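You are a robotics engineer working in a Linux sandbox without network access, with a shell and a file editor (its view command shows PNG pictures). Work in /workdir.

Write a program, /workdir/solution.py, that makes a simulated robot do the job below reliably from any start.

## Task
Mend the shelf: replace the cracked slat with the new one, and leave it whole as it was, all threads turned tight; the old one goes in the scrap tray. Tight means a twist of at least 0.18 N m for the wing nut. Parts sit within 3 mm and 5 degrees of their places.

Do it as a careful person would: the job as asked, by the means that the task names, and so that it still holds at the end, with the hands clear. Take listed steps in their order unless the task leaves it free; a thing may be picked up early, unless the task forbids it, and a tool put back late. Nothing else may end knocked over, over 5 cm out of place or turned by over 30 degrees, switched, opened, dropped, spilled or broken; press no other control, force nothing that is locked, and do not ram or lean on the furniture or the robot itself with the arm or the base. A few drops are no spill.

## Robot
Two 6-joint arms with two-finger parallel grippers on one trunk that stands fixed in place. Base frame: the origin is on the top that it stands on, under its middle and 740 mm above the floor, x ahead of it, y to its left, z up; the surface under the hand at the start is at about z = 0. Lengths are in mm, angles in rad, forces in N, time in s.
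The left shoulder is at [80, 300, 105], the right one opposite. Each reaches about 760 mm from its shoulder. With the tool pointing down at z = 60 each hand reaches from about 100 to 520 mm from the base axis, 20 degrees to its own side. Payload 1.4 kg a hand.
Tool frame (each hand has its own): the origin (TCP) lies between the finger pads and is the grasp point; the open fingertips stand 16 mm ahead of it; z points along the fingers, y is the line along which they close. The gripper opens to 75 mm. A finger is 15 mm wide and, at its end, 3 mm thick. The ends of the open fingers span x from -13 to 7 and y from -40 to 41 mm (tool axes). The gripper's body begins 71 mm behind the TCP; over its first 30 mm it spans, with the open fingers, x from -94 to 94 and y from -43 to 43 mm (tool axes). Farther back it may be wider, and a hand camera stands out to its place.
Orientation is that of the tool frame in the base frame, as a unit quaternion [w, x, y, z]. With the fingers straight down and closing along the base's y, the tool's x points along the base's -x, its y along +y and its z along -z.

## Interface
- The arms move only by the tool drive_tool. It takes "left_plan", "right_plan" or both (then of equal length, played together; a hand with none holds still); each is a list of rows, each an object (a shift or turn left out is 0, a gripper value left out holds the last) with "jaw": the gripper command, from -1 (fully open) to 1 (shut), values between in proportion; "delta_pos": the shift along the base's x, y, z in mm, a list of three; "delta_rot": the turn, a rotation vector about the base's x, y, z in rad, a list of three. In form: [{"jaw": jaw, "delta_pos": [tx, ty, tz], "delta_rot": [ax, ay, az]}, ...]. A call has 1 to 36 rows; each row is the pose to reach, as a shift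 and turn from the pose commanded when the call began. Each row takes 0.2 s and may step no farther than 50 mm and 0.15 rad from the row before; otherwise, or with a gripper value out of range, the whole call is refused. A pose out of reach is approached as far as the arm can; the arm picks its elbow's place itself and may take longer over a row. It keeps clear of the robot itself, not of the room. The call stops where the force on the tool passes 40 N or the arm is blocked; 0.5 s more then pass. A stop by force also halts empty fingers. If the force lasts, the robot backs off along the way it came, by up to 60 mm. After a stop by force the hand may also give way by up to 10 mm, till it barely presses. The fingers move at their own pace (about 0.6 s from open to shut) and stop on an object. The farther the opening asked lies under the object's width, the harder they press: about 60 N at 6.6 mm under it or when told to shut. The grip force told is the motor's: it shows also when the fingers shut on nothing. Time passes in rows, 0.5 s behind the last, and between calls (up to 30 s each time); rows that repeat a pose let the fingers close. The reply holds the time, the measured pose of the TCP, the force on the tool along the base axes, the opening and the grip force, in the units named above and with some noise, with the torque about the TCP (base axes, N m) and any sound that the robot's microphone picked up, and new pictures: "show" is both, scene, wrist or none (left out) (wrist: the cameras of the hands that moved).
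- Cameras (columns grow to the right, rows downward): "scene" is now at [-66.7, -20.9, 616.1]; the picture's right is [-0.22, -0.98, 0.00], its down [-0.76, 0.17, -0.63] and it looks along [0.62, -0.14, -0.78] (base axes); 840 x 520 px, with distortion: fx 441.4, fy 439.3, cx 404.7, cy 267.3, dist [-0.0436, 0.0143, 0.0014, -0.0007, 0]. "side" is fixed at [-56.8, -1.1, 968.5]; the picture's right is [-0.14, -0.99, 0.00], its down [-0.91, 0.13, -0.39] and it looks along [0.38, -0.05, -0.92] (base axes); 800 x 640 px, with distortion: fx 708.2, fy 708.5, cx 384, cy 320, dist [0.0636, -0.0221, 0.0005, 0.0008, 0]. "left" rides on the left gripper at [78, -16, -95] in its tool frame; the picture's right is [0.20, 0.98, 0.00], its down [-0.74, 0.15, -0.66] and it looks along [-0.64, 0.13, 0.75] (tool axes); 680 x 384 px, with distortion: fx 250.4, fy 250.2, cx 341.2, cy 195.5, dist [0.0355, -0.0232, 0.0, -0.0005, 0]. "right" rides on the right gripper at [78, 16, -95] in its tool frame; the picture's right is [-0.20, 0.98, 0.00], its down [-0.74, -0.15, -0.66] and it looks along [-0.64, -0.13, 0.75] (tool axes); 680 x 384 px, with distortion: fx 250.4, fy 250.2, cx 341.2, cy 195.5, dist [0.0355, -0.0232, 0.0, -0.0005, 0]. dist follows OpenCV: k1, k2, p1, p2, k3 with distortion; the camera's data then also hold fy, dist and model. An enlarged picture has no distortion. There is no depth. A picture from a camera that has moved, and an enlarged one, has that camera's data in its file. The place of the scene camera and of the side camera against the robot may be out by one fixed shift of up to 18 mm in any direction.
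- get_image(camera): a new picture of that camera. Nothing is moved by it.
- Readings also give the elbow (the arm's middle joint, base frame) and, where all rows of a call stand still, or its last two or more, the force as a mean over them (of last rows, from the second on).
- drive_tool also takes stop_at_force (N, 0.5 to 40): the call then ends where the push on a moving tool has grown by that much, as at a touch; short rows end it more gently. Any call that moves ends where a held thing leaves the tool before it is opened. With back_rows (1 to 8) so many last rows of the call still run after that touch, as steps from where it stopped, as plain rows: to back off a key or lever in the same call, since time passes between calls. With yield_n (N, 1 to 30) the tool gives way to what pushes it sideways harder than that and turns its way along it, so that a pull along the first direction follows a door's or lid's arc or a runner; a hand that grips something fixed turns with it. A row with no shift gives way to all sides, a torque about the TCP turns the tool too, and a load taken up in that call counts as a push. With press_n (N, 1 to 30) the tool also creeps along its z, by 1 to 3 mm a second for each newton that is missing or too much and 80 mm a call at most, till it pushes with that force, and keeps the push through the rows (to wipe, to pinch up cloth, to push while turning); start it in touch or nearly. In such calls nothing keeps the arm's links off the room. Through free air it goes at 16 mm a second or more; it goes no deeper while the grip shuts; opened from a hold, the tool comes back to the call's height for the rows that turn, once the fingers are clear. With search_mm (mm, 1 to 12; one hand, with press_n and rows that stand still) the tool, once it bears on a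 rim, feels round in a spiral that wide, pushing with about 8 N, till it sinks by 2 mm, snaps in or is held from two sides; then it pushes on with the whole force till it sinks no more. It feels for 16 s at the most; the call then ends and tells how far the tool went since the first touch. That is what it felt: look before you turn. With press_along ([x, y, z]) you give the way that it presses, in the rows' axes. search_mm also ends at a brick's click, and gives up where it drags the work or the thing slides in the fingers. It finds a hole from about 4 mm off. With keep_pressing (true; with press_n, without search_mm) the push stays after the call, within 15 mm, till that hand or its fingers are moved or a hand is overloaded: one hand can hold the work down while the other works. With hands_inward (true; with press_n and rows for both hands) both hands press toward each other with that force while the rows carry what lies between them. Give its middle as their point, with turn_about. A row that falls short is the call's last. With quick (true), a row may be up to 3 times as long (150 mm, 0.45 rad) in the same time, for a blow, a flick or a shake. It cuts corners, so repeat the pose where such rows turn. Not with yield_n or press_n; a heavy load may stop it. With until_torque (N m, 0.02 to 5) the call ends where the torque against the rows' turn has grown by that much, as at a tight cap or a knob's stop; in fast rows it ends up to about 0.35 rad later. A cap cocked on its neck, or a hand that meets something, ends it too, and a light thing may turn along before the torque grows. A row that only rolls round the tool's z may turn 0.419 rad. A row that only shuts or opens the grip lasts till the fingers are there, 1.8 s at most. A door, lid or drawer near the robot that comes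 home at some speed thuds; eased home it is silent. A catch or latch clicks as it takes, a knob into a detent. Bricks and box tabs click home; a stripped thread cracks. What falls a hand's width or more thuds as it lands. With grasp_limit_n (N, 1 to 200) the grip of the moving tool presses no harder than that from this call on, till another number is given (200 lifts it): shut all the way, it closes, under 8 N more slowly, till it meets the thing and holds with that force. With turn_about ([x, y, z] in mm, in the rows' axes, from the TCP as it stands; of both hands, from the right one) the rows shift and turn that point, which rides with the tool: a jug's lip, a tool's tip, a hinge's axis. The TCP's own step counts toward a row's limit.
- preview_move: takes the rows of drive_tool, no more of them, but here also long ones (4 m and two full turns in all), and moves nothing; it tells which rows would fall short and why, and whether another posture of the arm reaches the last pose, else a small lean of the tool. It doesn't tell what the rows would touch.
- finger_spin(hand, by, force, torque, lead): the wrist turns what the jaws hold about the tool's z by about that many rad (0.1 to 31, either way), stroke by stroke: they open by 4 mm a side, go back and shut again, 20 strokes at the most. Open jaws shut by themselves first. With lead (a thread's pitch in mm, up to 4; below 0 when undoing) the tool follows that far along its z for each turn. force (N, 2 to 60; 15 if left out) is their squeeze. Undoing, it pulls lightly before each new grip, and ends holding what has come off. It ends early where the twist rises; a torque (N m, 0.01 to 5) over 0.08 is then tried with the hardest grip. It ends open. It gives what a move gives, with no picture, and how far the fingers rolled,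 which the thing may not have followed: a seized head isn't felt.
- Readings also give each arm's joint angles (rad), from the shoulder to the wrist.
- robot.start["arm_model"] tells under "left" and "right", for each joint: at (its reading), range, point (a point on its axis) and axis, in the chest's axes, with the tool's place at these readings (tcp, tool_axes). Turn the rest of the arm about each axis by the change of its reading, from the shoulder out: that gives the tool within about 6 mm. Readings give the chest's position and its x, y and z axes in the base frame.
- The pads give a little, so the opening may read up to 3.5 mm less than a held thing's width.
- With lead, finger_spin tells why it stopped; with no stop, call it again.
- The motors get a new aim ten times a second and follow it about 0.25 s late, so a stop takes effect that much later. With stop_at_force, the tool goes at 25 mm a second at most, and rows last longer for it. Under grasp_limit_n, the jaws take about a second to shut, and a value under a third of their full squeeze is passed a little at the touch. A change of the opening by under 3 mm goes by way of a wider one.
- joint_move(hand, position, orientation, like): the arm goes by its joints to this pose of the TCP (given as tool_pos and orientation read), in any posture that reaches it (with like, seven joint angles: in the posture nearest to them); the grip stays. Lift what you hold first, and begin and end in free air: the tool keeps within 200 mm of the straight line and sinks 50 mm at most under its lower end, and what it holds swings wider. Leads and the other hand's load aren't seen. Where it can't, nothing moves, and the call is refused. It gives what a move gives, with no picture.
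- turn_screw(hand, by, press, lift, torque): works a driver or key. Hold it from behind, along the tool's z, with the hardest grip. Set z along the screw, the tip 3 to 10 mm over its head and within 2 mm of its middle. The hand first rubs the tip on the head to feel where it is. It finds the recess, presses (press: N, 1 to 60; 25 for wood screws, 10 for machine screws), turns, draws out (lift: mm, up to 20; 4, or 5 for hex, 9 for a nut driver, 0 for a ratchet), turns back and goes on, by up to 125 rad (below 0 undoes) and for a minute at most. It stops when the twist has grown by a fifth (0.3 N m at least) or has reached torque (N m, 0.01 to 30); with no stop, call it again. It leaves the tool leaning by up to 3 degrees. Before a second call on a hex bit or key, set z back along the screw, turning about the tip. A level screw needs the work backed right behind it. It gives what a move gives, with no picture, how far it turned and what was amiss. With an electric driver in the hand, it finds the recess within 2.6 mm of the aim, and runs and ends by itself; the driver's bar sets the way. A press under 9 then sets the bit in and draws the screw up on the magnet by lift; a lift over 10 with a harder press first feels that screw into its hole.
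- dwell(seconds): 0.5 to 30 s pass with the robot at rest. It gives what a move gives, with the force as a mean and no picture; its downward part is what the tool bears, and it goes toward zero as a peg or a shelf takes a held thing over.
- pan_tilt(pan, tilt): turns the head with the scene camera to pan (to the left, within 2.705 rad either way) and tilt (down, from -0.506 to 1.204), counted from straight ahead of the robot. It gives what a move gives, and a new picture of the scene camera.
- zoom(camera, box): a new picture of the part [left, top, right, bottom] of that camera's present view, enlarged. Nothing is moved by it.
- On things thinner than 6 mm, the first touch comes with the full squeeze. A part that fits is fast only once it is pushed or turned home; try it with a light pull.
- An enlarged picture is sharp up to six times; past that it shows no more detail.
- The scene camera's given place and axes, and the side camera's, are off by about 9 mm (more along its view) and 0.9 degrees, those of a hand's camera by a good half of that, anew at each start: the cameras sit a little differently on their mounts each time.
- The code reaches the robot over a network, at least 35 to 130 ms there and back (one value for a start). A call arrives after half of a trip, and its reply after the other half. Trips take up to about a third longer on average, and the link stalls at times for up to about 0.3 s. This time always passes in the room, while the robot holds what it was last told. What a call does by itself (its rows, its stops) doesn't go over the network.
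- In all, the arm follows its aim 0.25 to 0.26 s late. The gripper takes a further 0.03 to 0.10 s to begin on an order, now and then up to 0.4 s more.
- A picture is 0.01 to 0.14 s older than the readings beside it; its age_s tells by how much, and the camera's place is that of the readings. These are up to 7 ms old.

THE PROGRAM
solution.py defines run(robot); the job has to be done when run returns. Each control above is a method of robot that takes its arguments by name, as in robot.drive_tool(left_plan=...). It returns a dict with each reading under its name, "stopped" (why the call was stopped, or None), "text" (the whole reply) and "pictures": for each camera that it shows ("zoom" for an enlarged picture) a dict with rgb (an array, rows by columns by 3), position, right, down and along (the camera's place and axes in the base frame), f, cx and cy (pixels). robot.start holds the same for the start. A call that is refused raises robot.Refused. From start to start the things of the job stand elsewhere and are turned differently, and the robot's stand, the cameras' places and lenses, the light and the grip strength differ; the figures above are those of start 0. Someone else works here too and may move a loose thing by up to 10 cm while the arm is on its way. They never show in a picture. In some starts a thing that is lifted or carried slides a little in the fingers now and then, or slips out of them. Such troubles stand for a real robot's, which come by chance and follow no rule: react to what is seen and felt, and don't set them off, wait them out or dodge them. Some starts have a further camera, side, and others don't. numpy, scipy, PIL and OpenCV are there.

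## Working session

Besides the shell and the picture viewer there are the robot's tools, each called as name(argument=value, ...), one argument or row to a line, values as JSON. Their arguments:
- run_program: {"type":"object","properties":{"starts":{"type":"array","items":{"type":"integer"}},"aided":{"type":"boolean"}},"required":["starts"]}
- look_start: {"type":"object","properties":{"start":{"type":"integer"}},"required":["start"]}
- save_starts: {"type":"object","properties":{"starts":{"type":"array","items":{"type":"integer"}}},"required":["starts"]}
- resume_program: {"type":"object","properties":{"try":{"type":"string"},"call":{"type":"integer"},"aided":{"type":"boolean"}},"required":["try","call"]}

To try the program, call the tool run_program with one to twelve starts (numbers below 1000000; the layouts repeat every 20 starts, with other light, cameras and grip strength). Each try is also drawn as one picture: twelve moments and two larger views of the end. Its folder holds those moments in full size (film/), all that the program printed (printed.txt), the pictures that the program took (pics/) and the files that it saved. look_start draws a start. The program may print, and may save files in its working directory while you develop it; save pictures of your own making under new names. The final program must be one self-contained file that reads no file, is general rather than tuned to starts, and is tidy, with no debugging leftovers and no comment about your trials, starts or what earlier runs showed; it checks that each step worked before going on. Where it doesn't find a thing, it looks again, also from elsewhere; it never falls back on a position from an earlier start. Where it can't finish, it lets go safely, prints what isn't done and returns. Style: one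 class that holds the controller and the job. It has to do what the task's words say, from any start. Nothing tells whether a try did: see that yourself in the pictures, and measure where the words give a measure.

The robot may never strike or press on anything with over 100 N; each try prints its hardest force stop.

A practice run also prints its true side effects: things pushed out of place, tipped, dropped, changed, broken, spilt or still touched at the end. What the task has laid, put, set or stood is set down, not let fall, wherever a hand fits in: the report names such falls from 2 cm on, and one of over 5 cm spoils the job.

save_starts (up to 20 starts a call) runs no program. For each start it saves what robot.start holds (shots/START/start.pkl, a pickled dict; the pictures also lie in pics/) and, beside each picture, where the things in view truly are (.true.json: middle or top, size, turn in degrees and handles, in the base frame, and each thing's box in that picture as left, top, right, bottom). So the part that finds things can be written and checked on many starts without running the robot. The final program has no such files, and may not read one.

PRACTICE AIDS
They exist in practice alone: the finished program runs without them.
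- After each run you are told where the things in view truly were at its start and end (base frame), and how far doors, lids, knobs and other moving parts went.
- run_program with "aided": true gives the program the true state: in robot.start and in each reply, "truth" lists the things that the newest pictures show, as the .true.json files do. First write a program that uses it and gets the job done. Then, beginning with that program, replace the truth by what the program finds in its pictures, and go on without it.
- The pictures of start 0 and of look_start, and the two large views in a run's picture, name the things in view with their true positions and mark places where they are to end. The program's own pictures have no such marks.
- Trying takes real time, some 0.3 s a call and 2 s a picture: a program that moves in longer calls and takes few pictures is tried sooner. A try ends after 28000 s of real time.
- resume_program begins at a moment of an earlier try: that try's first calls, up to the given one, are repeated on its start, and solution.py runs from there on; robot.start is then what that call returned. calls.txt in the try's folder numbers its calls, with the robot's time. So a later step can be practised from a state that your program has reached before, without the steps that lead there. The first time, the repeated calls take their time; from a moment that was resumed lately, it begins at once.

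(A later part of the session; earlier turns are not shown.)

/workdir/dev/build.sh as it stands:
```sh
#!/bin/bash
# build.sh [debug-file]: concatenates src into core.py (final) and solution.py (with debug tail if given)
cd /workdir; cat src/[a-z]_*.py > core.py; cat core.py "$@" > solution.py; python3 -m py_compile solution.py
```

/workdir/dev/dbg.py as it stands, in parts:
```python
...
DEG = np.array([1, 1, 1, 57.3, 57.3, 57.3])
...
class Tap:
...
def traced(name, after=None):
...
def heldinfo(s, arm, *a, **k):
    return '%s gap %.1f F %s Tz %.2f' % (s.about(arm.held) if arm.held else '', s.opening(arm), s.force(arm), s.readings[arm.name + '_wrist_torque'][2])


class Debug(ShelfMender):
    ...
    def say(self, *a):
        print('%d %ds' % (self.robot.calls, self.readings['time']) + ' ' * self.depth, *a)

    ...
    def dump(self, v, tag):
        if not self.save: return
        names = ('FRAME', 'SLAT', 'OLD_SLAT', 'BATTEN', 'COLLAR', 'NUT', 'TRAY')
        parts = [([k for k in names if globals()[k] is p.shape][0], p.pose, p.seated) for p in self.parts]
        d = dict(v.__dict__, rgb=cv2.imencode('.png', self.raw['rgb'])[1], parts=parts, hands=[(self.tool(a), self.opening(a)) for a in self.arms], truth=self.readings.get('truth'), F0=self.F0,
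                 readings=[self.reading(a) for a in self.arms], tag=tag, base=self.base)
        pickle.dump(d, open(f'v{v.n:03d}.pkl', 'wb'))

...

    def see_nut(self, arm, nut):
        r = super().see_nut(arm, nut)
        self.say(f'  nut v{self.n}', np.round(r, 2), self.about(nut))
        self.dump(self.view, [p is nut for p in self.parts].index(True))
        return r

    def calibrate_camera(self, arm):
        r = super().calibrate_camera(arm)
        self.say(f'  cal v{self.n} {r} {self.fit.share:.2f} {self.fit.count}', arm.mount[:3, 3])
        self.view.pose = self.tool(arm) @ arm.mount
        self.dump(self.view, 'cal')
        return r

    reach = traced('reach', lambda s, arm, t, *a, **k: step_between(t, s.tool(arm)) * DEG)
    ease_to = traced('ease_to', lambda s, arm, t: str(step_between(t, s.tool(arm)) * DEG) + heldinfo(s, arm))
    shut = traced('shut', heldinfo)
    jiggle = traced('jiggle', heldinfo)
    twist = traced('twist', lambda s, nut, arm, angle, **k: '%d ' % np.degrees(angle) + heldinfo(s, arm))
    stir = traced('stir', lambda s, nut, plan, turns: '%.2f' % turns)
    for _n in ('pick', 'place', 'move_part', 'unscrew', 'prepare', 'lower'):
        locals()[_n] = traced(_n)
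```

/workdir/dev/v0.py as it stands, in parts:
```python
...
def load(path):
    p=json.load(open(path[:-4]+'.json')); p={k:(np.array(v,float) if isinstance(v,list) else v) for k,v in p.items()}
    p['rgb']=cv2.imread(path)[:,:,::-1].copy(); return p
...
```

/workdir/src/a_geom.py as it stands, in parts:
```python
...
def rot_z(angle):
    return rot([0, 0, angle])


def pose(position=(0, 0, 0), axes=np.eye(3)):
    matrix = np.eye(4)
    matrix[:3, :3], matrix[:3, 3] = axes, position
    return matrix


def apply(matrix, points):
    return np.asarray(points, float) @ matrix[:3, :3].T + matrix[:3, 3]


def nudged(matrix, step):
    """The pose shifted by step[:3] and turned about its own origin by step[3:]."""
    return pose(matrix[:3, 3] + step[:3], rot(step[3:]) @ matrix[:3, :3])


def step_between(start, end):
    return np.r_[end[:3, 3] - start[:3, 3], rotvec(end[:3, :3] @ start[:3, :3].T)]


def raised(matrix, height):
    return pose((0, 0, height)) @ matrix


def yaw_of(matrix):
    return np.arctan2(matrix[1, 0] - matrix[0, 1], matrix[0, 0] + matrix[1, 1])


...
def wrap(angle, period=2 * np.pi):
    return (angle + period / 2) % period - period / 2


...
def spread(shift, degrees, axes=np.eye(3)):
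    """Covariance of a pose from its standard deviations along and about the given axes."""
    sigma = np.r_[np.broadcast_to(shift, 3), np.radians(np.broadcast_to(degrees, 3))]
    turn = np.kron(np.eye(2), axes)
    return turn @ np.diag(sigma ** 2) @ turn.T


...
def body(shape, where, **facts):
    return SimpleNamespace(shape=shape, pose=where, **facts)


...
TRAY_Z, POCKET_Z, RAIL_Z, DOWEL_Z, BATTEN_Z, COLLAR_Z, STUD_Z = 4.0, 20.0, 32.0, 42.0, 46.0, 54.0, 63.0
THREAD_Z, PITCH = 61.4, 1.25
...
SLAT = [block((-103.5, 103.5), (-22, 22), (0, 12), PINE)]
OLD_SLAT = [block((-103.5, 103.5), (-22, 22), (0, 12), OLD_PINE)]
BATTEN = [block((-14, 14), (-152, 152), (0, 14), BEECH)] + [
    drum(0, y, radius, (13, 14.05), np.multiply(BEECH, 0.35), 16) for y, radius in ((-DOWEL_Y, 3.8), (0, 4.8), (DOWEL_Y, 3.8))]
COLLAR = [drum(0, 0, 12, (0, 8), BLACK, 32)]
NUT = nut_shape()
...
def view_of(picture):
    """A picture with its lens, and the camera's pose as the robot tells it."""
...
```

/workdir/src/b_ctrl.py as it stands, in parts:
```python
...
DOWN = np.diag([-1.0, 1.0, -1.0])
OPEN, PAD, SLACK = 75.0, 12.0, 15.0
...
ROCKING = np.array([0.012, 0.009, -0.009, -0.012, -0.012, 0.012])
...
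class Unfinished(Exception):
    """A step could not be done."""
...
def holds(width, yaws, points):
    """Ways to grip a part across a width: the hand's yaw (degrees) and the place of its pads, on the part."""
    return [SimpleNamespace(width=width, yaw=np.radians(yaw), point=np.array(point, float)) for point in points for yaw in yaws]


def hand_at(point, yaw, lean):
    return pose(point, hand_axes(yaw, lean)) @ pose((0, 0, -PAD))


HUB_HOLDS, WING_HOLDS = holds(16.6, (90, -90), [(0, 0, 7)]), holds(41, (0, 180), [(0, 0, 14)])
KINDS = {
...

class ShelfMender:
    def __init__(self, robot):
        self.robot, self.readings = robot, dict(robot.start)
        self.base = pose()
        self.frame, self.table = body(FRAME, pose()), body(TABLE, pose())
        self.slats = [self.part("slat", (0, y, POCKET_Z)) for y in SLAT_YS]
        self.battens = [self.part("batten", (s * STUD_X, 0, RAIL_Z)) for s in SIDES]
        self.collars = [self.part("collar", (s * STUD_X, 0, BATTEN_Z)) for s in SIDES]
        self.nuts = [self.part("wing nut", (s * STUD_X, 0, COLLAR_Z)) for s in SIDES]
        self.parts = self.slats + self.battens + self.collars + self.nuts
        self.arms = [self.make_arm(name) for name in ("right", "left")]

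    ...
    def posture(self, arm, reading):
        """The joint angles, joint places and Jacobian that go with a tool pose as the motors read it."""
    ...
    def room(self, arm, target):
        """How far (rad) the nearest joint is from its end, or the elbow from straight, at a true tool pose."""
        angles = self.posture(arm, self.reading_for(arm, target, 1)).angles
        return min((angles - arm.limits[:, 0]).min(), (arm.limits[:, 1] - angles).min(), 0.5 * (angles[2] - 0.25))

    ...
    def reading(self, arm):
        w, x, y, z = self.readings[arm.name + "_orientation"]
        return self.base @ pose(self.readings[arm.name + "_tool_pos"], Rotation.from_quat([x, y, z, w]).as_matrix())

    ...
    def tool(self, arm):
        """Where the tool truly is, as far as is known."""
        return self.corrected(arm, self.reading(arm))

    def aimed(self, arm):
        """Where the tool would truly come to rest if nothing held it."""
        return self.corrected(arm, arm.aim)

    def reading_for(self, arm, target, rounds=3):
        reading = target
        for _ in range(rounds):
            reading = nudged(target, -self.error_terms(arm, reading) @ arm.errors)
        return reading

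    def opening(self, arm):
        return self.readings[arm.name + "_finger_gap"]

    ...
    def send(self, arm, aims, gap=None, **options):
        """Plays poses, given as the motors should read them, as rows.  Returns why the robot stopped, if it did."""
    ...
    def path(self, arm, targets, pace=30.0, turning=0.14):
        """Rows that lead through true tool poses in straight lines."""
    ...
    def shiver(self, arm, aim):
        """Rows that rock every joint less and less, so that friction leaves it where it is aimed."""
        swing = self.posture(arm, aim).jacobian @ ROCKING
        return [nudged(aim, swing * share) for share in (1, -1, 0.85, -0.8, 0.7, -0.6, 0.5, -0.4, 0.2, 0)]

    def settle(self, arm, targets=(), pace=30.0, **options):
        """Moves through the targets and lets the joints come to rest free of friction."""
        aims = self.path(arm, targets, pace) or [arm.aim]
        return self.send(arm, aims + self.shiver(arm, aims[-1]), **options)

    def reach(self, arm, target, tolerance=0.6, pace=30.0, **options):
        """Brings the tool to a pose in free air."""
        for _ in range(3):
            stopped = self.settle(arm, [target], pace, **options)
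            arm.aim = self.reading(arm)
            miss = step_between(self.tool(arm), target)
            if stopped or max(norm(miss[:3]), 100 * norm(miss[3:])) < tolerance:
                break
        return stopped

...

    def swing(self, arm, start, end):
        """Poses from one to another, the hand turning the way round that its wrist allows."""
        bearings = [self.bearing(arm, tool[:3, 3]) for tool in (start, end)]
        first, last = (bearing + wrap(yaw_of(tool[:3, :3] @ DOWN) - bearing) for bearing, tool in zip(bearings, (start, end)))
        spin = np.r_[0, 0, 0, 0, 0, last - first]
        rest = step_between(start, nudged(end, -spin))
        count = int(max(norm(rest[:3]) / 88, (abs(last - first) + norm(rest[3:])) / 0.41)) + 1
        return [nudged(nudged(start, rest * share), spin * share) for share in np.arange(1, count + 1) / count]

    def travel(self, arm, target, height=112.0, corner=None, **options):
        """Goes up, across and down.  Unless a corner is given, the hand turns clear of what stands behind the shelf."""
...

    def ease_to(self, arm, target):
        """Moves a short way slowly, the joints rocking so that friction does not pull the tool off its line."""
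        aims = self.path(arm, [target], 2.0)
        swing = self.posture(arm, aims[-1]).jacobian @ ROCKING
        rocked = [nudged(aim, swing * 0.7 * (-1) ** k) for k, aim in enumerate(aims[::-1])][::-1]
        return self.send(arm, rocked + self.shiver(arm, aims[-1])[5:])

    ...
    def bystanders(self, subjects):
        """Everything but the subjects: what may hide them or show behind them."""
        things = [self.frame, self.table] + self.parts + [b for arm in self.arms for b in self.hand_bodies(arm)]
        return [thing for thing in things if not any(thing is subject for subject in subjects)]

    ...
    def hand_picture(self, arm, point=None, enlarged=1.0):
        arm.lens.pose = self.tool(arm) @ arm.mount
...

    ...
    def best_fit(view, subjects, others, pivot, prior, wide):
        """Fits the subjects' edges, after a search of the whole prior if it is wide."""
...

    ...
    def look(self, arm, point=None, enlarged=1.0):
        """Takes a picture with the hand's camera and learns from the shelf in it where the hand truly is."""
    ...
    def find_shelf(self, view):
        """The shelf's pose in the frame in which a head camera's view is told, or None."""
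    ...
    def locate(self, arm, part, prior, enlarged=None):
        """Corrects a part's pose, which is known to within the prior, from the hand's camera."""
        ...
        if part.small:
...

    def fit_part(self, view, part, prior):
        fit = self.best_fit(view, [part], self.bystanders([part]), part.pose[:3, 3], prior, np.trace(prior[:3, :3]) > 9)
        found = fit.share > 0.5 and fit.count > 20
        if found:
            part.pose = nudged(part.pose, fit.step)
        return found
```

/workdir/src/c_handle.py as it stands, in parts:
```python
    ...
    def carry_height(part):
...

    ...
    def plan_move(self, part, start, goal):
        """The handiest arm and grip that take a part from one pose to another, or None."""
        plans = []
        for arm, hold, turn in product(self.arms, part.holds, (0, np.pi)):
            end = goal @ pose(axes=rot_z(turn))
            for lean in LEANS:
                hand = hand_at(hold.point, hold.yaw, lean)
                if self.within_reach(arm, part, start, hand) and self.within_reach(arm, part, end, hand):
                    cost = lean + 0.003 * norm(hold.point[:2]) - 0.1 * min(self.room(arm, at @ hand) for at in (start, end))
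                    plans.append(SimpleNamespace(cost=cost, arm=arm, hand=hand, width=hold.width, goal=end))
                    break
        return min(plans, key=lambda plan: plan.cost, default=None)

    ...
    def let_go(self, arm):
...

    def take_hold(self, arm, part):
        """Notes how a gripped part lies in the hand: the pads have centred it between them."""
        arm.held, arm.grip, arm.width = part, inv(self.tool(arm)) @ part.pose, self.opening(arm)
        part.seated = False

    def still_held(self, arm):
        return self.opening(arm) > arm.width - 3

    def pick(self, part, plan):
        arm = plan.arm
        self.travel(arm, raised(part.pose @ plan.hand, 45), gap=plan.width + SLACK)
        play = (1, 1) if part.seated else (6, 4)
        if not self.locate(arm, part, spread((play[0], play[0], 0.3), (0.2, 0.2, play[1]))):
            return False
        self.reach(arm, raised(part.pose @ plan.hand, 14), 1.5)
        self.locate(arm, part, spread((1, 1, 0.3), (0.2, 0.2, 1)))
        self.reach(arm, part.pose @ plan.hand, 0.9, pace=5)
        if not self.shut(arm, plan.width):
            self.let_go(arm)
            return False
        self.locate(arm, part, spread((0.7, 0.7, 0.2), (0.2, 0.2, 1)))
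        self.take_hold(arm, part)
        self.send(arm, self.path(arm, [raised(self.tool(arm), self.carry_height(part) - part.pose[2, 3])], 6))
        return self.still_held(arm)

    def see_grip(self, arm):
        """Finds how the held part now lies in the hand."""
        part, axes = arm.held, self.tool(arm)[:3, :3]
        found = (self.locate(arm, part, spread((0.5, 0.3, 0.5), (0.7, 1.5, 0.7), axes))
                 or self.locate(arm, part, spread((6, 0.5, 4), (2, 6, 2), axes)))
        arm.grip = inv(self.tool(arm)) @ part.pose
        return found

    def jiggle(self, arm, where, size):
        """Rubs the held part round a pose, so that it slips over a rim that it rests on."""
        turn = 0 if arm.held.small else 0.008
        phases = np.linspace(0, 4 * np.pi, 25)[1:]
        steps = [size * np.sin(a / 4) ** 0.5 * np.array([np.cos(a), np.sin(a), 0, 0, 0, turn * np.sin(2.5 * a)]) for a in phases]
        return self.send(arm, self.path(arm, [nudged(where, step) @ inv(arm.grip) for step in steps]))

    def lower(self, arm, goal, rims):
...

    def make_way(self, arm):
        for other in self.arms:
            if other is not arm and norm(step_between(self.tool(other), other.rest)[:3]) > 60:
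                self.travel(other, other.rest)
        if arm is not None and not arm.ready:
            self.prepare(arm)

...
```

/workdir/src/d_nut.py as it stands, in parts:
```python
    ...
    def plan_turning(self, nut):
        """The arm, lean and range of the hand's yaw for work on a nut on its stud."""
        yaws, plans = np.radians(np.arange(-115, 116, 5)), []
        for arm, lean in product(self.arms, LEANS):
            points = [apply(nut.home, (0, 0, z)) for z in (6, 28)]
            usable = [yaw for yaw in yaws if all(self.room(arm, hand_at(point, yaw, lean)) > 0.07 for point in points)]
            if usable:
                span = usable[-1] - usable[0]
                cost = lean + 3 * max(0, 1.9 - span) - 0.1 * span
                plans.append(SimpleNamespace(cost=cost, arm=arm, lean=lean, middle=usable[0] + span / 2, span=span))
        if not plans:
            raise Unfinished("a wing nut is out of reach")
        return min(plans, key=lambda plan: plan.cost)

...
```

```bash
cd /workdir && python3 - <<'E'
s=open('src/b_ctrl.py').read()
a=s.index('HUB_HOLDS, WING'); b=s.index('class ShelfMender')
s=s[:a]+'''HUB_HOLDS, WING_HOLDS = holds(16, (67.5, -67.5, 112.5, -112.5), [(0, 0, 7)]), holds(41, (0, 180), [(0, 0, 14)])
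KINDS = {
    "slat": dict(shape=SLAT, small=False, sure=0.5, holds=holds(44, (0, 180), [(x, 0, 7) for x in (0, -35, 35)])),
    "batten": dict(shape=BATTEN, small=False, sure=0.45, holds=holds(28, (90, -90), [(0, y, 8) for y in (0, -35, 35)])),
    "collar": dict(shape=COLLAR, small=True, sure=0.55, holds=holds(23.5, (0, 45, -45, 180, 135, -135), [(0, 0, 5.3)])),
    "wing nut": dict(shape=NUT, small=True, sure=0.72, holds=HUB_HOLDS)}


'''+s[b:]
s=s.replace("found = fit.share > 0.5 and fit.count > 20","found = fit.share > part.sure and fit.count > 20")
s=s.replace('''    def reach(self, arm, target, tolerance=0.6, pace=30.0, **options):
        """Brings the tool to a pose in free air."""
        for _ in range(3):
            stopped = self.settle(arm, [target], pace, **options)
            arm.aim = self.reading(arm)
''','''    def reach(self, arm, target, tolerance=1.6, pace=30.0, **options):
        """Brings the tool to a pose in free air."""
        for _ in range(3):
            stopped = self.settle(arm, self.swing(arm, self.aimed(arm), target), pace, **options)
            arm.aim = nudged(arm.aim, 0.7 * step_between(arm.aim, self.reading(arm)))
''')
s=s.replace('''    def ease_to(self, arm, target):
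        """Moves a short way slowly, the joints rocking so that friction does not pull the tool off its line."""
        aims = self.path(arm, [target], 2.0)
        swing = self.posture(arm, aims[-1]).jacobian @ ROCKING
        rocked = [nudged(aim, swing * 0.7 * (-1) ** k) for k, aim in enumerate(aims[::-1])][::-1]
''','''    def ease(self, arm, targets):
        """Moves slowly, the joints rocking so that friction does not pull the tool off its line."""
        aims = self.path(arm, targets, 2.0, 0.1)
        rocked = [self.shiver(arm, aim)[4 + k % 2] for k, aim in enumerate(aims[::-1])][::-1]
''')
open('src/b_ctrl.py','w').write(s)

s=open('src/c_handle.py').read()
a=s.index('    def take_hold'); b=s.index('    def make_way')
s=s[:a]+'''    def take_hold(self, arm, part):
        """Notes how a gripped part lies in the hand: the pads have centred it between them."""
        arm.held, arm.grip, arm.width = part, inv(self.tool(arm)) @ part.pose, self.opening(arm)
        if not part.small:
            arm.grip[:3, :3] = rot_z(-wrap(yaw_of(arm.grip[:3, :3] @ DOWN), np.pi / 2)) @ arm.grip[:3, :3]
        arm.grip[1, 3] = 0
        part.seated = False

    def still_held(self, arm):
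        return self.opening(arm) > arm.width - 3

    def pick(self, part, plan):
        arm = plan.arm
        self.travel(arm, raised(part.pose @ plan.hand, 45), gap=plan.width + SLACK)
        play = (1, 1) if part.seated else (6, 4)
        if not self.locate(arm, part, spread((play[0], play[0], 0.3), (0.2, 0.2, play[1]))):
            return False
        self.reach(arm, raised(part.pose @ plan.hand, 14), 2.5)
        self.ease(arm, [part.pose @ plan.hand])
        self.locate(arm, part, spread((1, 1, 0.2), (0.2, 0.2, 1)))
        if norm(step_between(self.tool(arm), part.pose @ plan.hand)[:3]) > 1.6:
            self.reach(arm, part.pose @ plan.hand)
        if not self.shut(arm, plan.width):
            self.let_go(arm)
            return False
        self.take_hold(arm, part)
        if not self.lifts(arm, 14):
            self.let_go(arm)
            return False
        self.send(arm, self.path(arm, [raised(self.aimed(arm), self.carry_height(part) - part.pose[2, 3])], 6))
        return self.still_held(arm)

    def lifts(self, arm, height):
        """Pulls gently, and tells whether the held part rose.  If not, the pull is taken back."""
        start = self.tool(arm)
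        self.ease(arm, [raised(start, height)])
        rose = self.tool(arm)[2, 3] > start[2, 3] + 0.6 * height
        if not rose:
            self.ease(arm, [start])
        return rose

    def see_grip(self, arm):
        """Finds how the held part now lies in the hand."""
        part, axes = arm.held, self.tool(arm)[:3, :3]
        found = (self.locate(arm, part, spread((0.7, 0.3, 0.5), (0.7, 1.5, 0.7), axes))
                 or self.locate(arm, part, spread((6, 0.5, 4), (2, 6, 2), axes)))
        arm.grip = inv(self.tool(arm)) @ part.pose
        return found

    def jiggle(self, arm, where, size):
        """Rubs the held part round a pose, so that it slips over a rim that it rests on."""
        turn = 0 if arm.held.small else 0.008
        phases = np.linspace(0, 4 * np.pi, 25)[1:]
        steps = [size * np.sin(a / 4) ** 0.5 * np.array([np.cos(a), np.sin(a), 0, 0, 0, turn * np.sin(2.5 * a)]) for a in phases]
        aims = self.path(arm, [nudged(where, step) @ inv(arm.grip) for step in steps])
        return self.send(arm, aims + self.shiver(arm, aims[-1])[3:])

    def lower(self, arm, goal):
        """Lowers the held part to the goal, jiggling it where it catches.  Tells whether it got there."""
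        part, sizes = arm.held, [10, 9, 8, 7, 6, 6, 5, 4]
        while self.still_held(arm):
            wanted = max(part.pose[2, 3] - goal[2, 3] - 9, -3)
            self.ease(arm, [raised(goal, wanted) @ inv(arm.grip)])
            height = part.pose[2, 3] - goal[2, 3]
            if height < 2.3:
                return True
            if height > wanted + 5:
                if not sizes:
                    break
                self.jiggle(arm, raised(goal, height - 6), sizes.pop())
        return False

    def bring_over(self, arm, goal, height):
        """Carries the held part to a height right above the goal."""
        part, above = arm.held, raised(goal, height - goal[2, 3])
        ends = sorted([part.pose[:2, 3], goal[:2, 3]], key=lambda end: abs(end[1]))
        corner = (ends[0][0], ends[1][1]) if part.small else None
        self.travel(arm, raised(above, 6) @ inv(arm.grip), self.carry_height(part) + inv(arm.grip)[2, 3], corner)
        if not self.still_held(arm):
            return False
        self.see_grip(arm)
        self.reach(arm, above @ inv(arm.grip), 1.2)
        return self.still_held(arm)

    def place(self, arm, goal, rim=0.0):
        part = arm.held
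        if not self.bring_over(arm, goal, max(rim, goal[2, 3]) + 4):
            return False
        down = self.lower(arm, goal)
        self.let_go(arm)
        self.settle(arm, [raised(self.aimed(arm), 25)], pace=8)
        self.locate(arm, part, spread((1.5, 1.5, 0.3), (0.3, 0.3, 1.5)))
        return down

    def move_part(self, part, goal, rim=0.0):
        plan = self.plan_move(part, part.pose, goal)
        if plan is None:
            relay = pose((-220, -self.base[1, 3] * 0 + self.base[1, 3], 0), rot_z(np.pi / 2))
            return self.move_part(part, relay) and self.move_part(part, goal, rim)
        self.make_way(plan.arm)
        return self.pick(part, plan) and self.place(plan.arm, plan.goal, rim)

'''+s[b:]
s=s.replace("cost = lean + 0.003","cost = lean + 0.2 * (arm is not self.working) + 0.003")
s=s.replace('''        if arm is not None and not arm.ready:''','''        self.working = arm
        if arm is not None and not arm.ready:''')
open('src/c_handle.py','w').write(s)

s=open('src/d_nut.py').read()
a=s.index('    def see_nut')
s=s[:a]+'''    def see_nut(self, arm, nut):
        """Finds how high a nut is on its stud and how its wings stand."""
        view, others = self.look(arm, apply(nut.pose, (0, 0, 8)), 2.2), self.bystanders([nut])
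        prior = spread((0.4, 0.4, 0.8), (0.3, 0.3, 8))
        for turn in np.radians([0, 20, -20, 40, -40, 60, -60, 80, -80]):
            guess = pose((*nut.home[:2, 3], nut.pose[2, 3]), rot_z(yaw_of(nut.pose) + turn))
            fit = self.best_fit(view, [body(NUT, guess)], others, guess[:3, 3], prior, False)
            if fit.share > nut.sure:
                nut.pose = nudged(guess, fit.step)
                return True
        return False

    def grip_on_stud(self, nut, plan, way):
        """Grips a nut, by its hub or its wings, for the longest stroke that way.  Returns that stroke."""
        arm, first = plan.arm, plan.middle - way * plan.span / 2

        def lost(hold):
            return (way * (yaw_of(nut.pose) + hold.yaw - first) + 0.1) % (2 * np.pi) - 0.1

        def best():
            hold = min(HUB_HOLDS + WING_HOLDS, key=lost)
            return hold, hand_at(nut.pose[:3, 3] + hold.point, first + way * max(lost(hold), 0), plan.lean)

        for _ in range(3):
            self.settle(arm, self.screwing(nut, self.aimed(arm), self.turn_between(arm, self.aimed(arm), best()[1]), 0) + [best()[1]])
            arm.aim = self.reading(arm)
            if not self.see_nut(arm, nut):
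                return None
            hold, start = best()
            if norm(step_between(self.tool(arm), start) * (1, 1, 1, 20, 20, 20)) < 3:
                break
        if not self.shut(arm, hold.width):
            return None
        self.take_hold(arm, nut)
        return way * (plan.span - max(lost(hold), 0))

    @staticmethod
    def screwing(nut, tool, angle, pitch=PITCH):
        """Tool poses that turn about the nut's axis and follow its thread."""
        axis, angles = pose(nut.pose[:3, 3]), np.linspace(0, angle, int(abs(angle) / 0.13) + 2)[1:]
        return [axis @ pose((0, 0, pitch * a / (2 * np.pi)), rot_z(a)) @ inv(axis) @ tool for a in angles]

    def twist(self, arm, angle, **options):
        return self.send(arm, self.path(arm, self.screwing(arm.held, self.tool(arm), angle)), **options)

    def release_nut(self, arm):
        arm.held = None
        self.send(arm, [arm.aim] * 2, gap=58)

    def unscrew(self, nut):
        """Turns a nut until it comes off in the hand."""
        plan = self.plan_turning(nut)
        arm = plan.arm
        self.make_way(arm)
        self.travel(arm, hand_at(apply(nut.pose, (0, 0, 35)), plan.middle, plan.lean), gap=58)
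        self.see_nut(arm, nut)
        for _ in range(40):
            stroke = self.grip_on_stud(nut, plan, 1)
            if stroke is not None:
                self.twist(arm, stroke)
                if nut.pose[2, 3] > THREAD_Z - 1.5 and self.lifts(arm, 8):
                    return arm
            self.release_nut(arm)
        raise Unfinished("a wing nut does not come off")

    def start_nut(self, nut, plan):
        arm = plan.arm
        hold = max(HUB_HOLDS, key=lambda hold: self.room(arm, nut.pose @ hand_at(hold.point, hold.yaw, plan.lean)))
        self.make_way(arm)
        if not self.pick(nut, SimpleNamespace(arm=arm, hand=hand_at(hold.point, hold.yaw, plan.lean), width=hold.width)):
            return False
        goal = pose((*nut.home[:2, 3], THREAD_Z), rot_z(plan.middle + plan.span / 2 - hold.yaw))
        for _ in range(4):
            if not self.bring_over(arm, goal, STUD_Z + 3):
                return False
            self.ease(arm, [raised(goal, -5) @ inv(arm.grip)])
            self.see_grip(arm)
            self.jiggle(arm, raised(goal, -5), 4)
            self.see_grip(arm)
            self.ease(arm, self.screwing(nut, raised(self.tool(arm), -5), -plan.span))
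            self.see_grip(arm)
            if not self.lifts(arm, 8):
                self.release_nut(arm)
                return True
        return False

    def tighten(self, nut, plan):
        arm = plan.arm
        for _ in range(40):
            stroke = self.grip_on_stud(nut, plan, -1)
            if stroke is not None and self.twist(arm, stroke, until_torque=0.3):
                return True
            self.release_nut(arm)
        return False
'''
s=s.replace("cost = lean + 3","cost = lean + 0.1 * (arm is not self.working) + 3")
open('src/d_nut.py','w').write(s)

s=open('src/b_ctrl.py').read()
s=s.replace('''    def swing(self, arm, start, end):
        """Poses from one to another, the hand turning the way round that its wrist allows."""
''','''    def turn_between(self, arm, start, end):
        """The change of yaw from one tool pose to another, the way round that the wrist allows."""
''').replace('''        spin = np.r_[0, 0, 0, 0, 0, last - first]
''','''        return last - first

    def swing(self, arm, start, end):
        """Poses on the way from one tool pose to another."""
        spin = np.r_[0, 0, 0, 0, 0, self.turn_between(arm, start, end)]
''').replace("abs(last - first) + norm","abs(spin[5]) + norm")
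s=s.replace("        self.base = pose()\n","        self.base, self.working = pose(), None\n")
open('src/b_ctrl.py','w').write(s)

s=open('dev/dbg.py').read()
a=s.index("    reach = traced")
s=s[:a]+'''    reach = traced('reach', lambda s, arm, t, *a, **k: step_between(t, s.tool(arm)) * DEG)
    ease = traced('ease', lambda s, arm, t: str(step_between(t[-1], s.tool(arm)) * DEG) + heldinfo(s, arm))
    shut = traced('shut', heldinfo)
    jiggle = traced('jiggle', heldinfo)
    twist = traced('twist', lambda s, arm, angle, **k: '%d ' % np.degrees(angle) + heldinfo(s, arm))
    for _n in ('pick', 'place', 'move_part', 'unscrew', 'prepare', 'lower', 'start_nut', 'tighten'):
        locals()[_n] = traced(_n)

    def checkpoint(self, k):
        """state at step k, for resume_program at call self.robot.calls"""
        shapes = {id(globals()[n]): n for n in SHAPES}

        class P(pickle.Pickler):
            def persistent_id(s, o): return shapes.get(id(o))
        with open(f'cp{k:02d}_call{self.robot.calls}.pkl', 'wb') as f:
            P(f).dump(dict({a: b for a, b in self.__dict__.items() if a not in ('robot', 'view', 'raw')}, _calls=self.robot.calls, _k=k))
        self.say('== checkpoint', k)

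    @classmethod
    def restore(cls, robot, path):
        class U(pickle.Unpickler):
            def persistent_load(s, n): return globals()[n]
        self = cls.__new__(cls)
        self.__dict__.update(U(open(path, 'rb')).load())
        self.robot = Tap(robot, self)
        self.robot.calls = self._calls
        self.readings.update({k: v for k, v in robot.start.items() if k != 'pictures'})
        for p in self.parts: p.__dict__.update({k: v for k, v in KINDS[p.name].items() if k != 'shape'})
        return self


SHAPES = ('FRAME', 'SLAT', 'OLD_SLAT', 'BATTEN', 'COLLAR', 'NUT', 'TRAY', 'TABLE')
'''
s=s.replace("self.say(f'  nut v{self.n}', np.round(r, 2),","self.say(f'  nut v{self.n} {r} {self.fit.share:.2f}',")
open('dev/dbg.py','w').write(s)
E
cat > dev/x2.py <<'E'


def setup(m):
    T = m.find_shelf(view_of(m.readings['pictures']['scene']))
    m.base = inv(pose(T[:3, 3] * (1, 1, 0), rot_z(yaw_of(T))))
    for b in m.arms:
        b.aim = b.last_look = m.reading(b); b.ready = False
        s = np.sign(b.foot[1])
        b.rest = m.base @ hand_at((330, 430 * s, 125), 0.4 * s, 0.15)
    m.old = m.slats[1]; m.old.shape = OLD_SLAT
    m.make_way(None)
    for pan in (0.5, -0.5, 0):
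        m.robot.pan_tilt(pan=pan, tilt=0.95)
    m.robot.get_image(camera='side')
    t = [t for t in m.readings['truth'] if t['name'] == 'slat' and t['centre'][2] < 10][0]
    m.new = m.part('slat', m.old.home[:3, 3]); m.new.seated = False; m.parts.append(m.new)
    m.new.pose = pose((np.array(t['centre']) - m.F0) * (1, 1, 0), rot_z(np.radians(t['yaw'] + 90)))


def park_nut(m, nut, x):
    arm = m.unscrew(nut)
    goals = [pose((x, 33, 32), rot_z(y)) for y in np.arange(0, 6.28, 0.2)]
    return m.place(arm, max(goals, key=lambda g: m.room(arm, g @ inv(arm.grip))))


def seat(m, p, rim):
    p.seated = m.move_part(p, p.home, rim)
    return p.seated


def pics(m):
    a = m.arms[0]; m.make_way(a)
    for p, y in (((-94, -33, 75), 90), ((70, -33, 75), 20), ((-94, 138, 70), 30)):
        m.travel(a, hand_at(p, np.radians(y), 0.2), gap=75); m.look(a); m.dump(m.hand_picture(a, np.array(p) * (1, 1, 0) + (0, 0, 35), 3.0), 'x')
    return True


def screw(m, nut):
    plan = m.plan_turning(nut)
    return m.start_nut(nut, plan) and m.tighten(nut, plan)


def test_tight(m, n):
    a = m.working
    m.readings.update(m.robot.dwell(seconds=1)); m.say(heldinfo(m, a))
    for k in range(n):
        m.send(a, m.path(a, m.screwing(a.held, m.aimed(a), -0.03)) + [m.reading_for(a, m.screwing(a.held, m.aimed(a), -0.03)[-1])] * 3)
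        m.say(k, step_between(a.aim, m.reading(a)) * DEG, heldinfo(m, a))
    m.send(a, m.path(a, [m.tool(a)])); m.release_nut(a)
    return True


STEPS = [lambda m: park_nut(m, m.nuts[0], -48), lambda m: park_nut(m, m.nuts[1], 22),
         lambda m: m.move_part(m.collars[0], pose((-48, 99, 32))), lambda m: m.move_part(m.collars[1], pose((10, 99, 32))),
         lambda m: m.move_part(m.battens[0], pose((-162, 0, 0))), lambda m: m.move_part(m.battens[1], pose((-20, -104, 32), rot_z(np.pi / 2))),
         lambda m: m.move_part(m.old, pose((5, 380, 4)), 35), pics, lambda m: seat(m, m.new, RAIL_Z),
         lambda m: seat(m, m.battens[1], STUD_Z), lambda m: seat(m, m.battens[0], STUD_Z),
         lambda m: seat(m, m.collars[1], STUD_Z), lambda m: seat(m, m.collars[0], STUD_Z),
         lambda m: screw(m, m.nuts[1]), lambda m: test_tight(m, 5), lambda m: screw(m, m.nuts[0]), lambda m: test_tight(m, 40)]
RESUME = None


def run(robot):
    if RESUME:
        m = Debug.restore(robot, RESUME); k0 = m._k
    else:
        m = Debug(robot); setup(m); k0 = 0
    for k in range(k0, len(STEPS)):
        m.checkpoint(k)
        if not STEPS[k](m): break
    print('\n' * 60)
E
dev/build.sh dev/dbg.py dev/x2.py
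```

```text
(no output)
```

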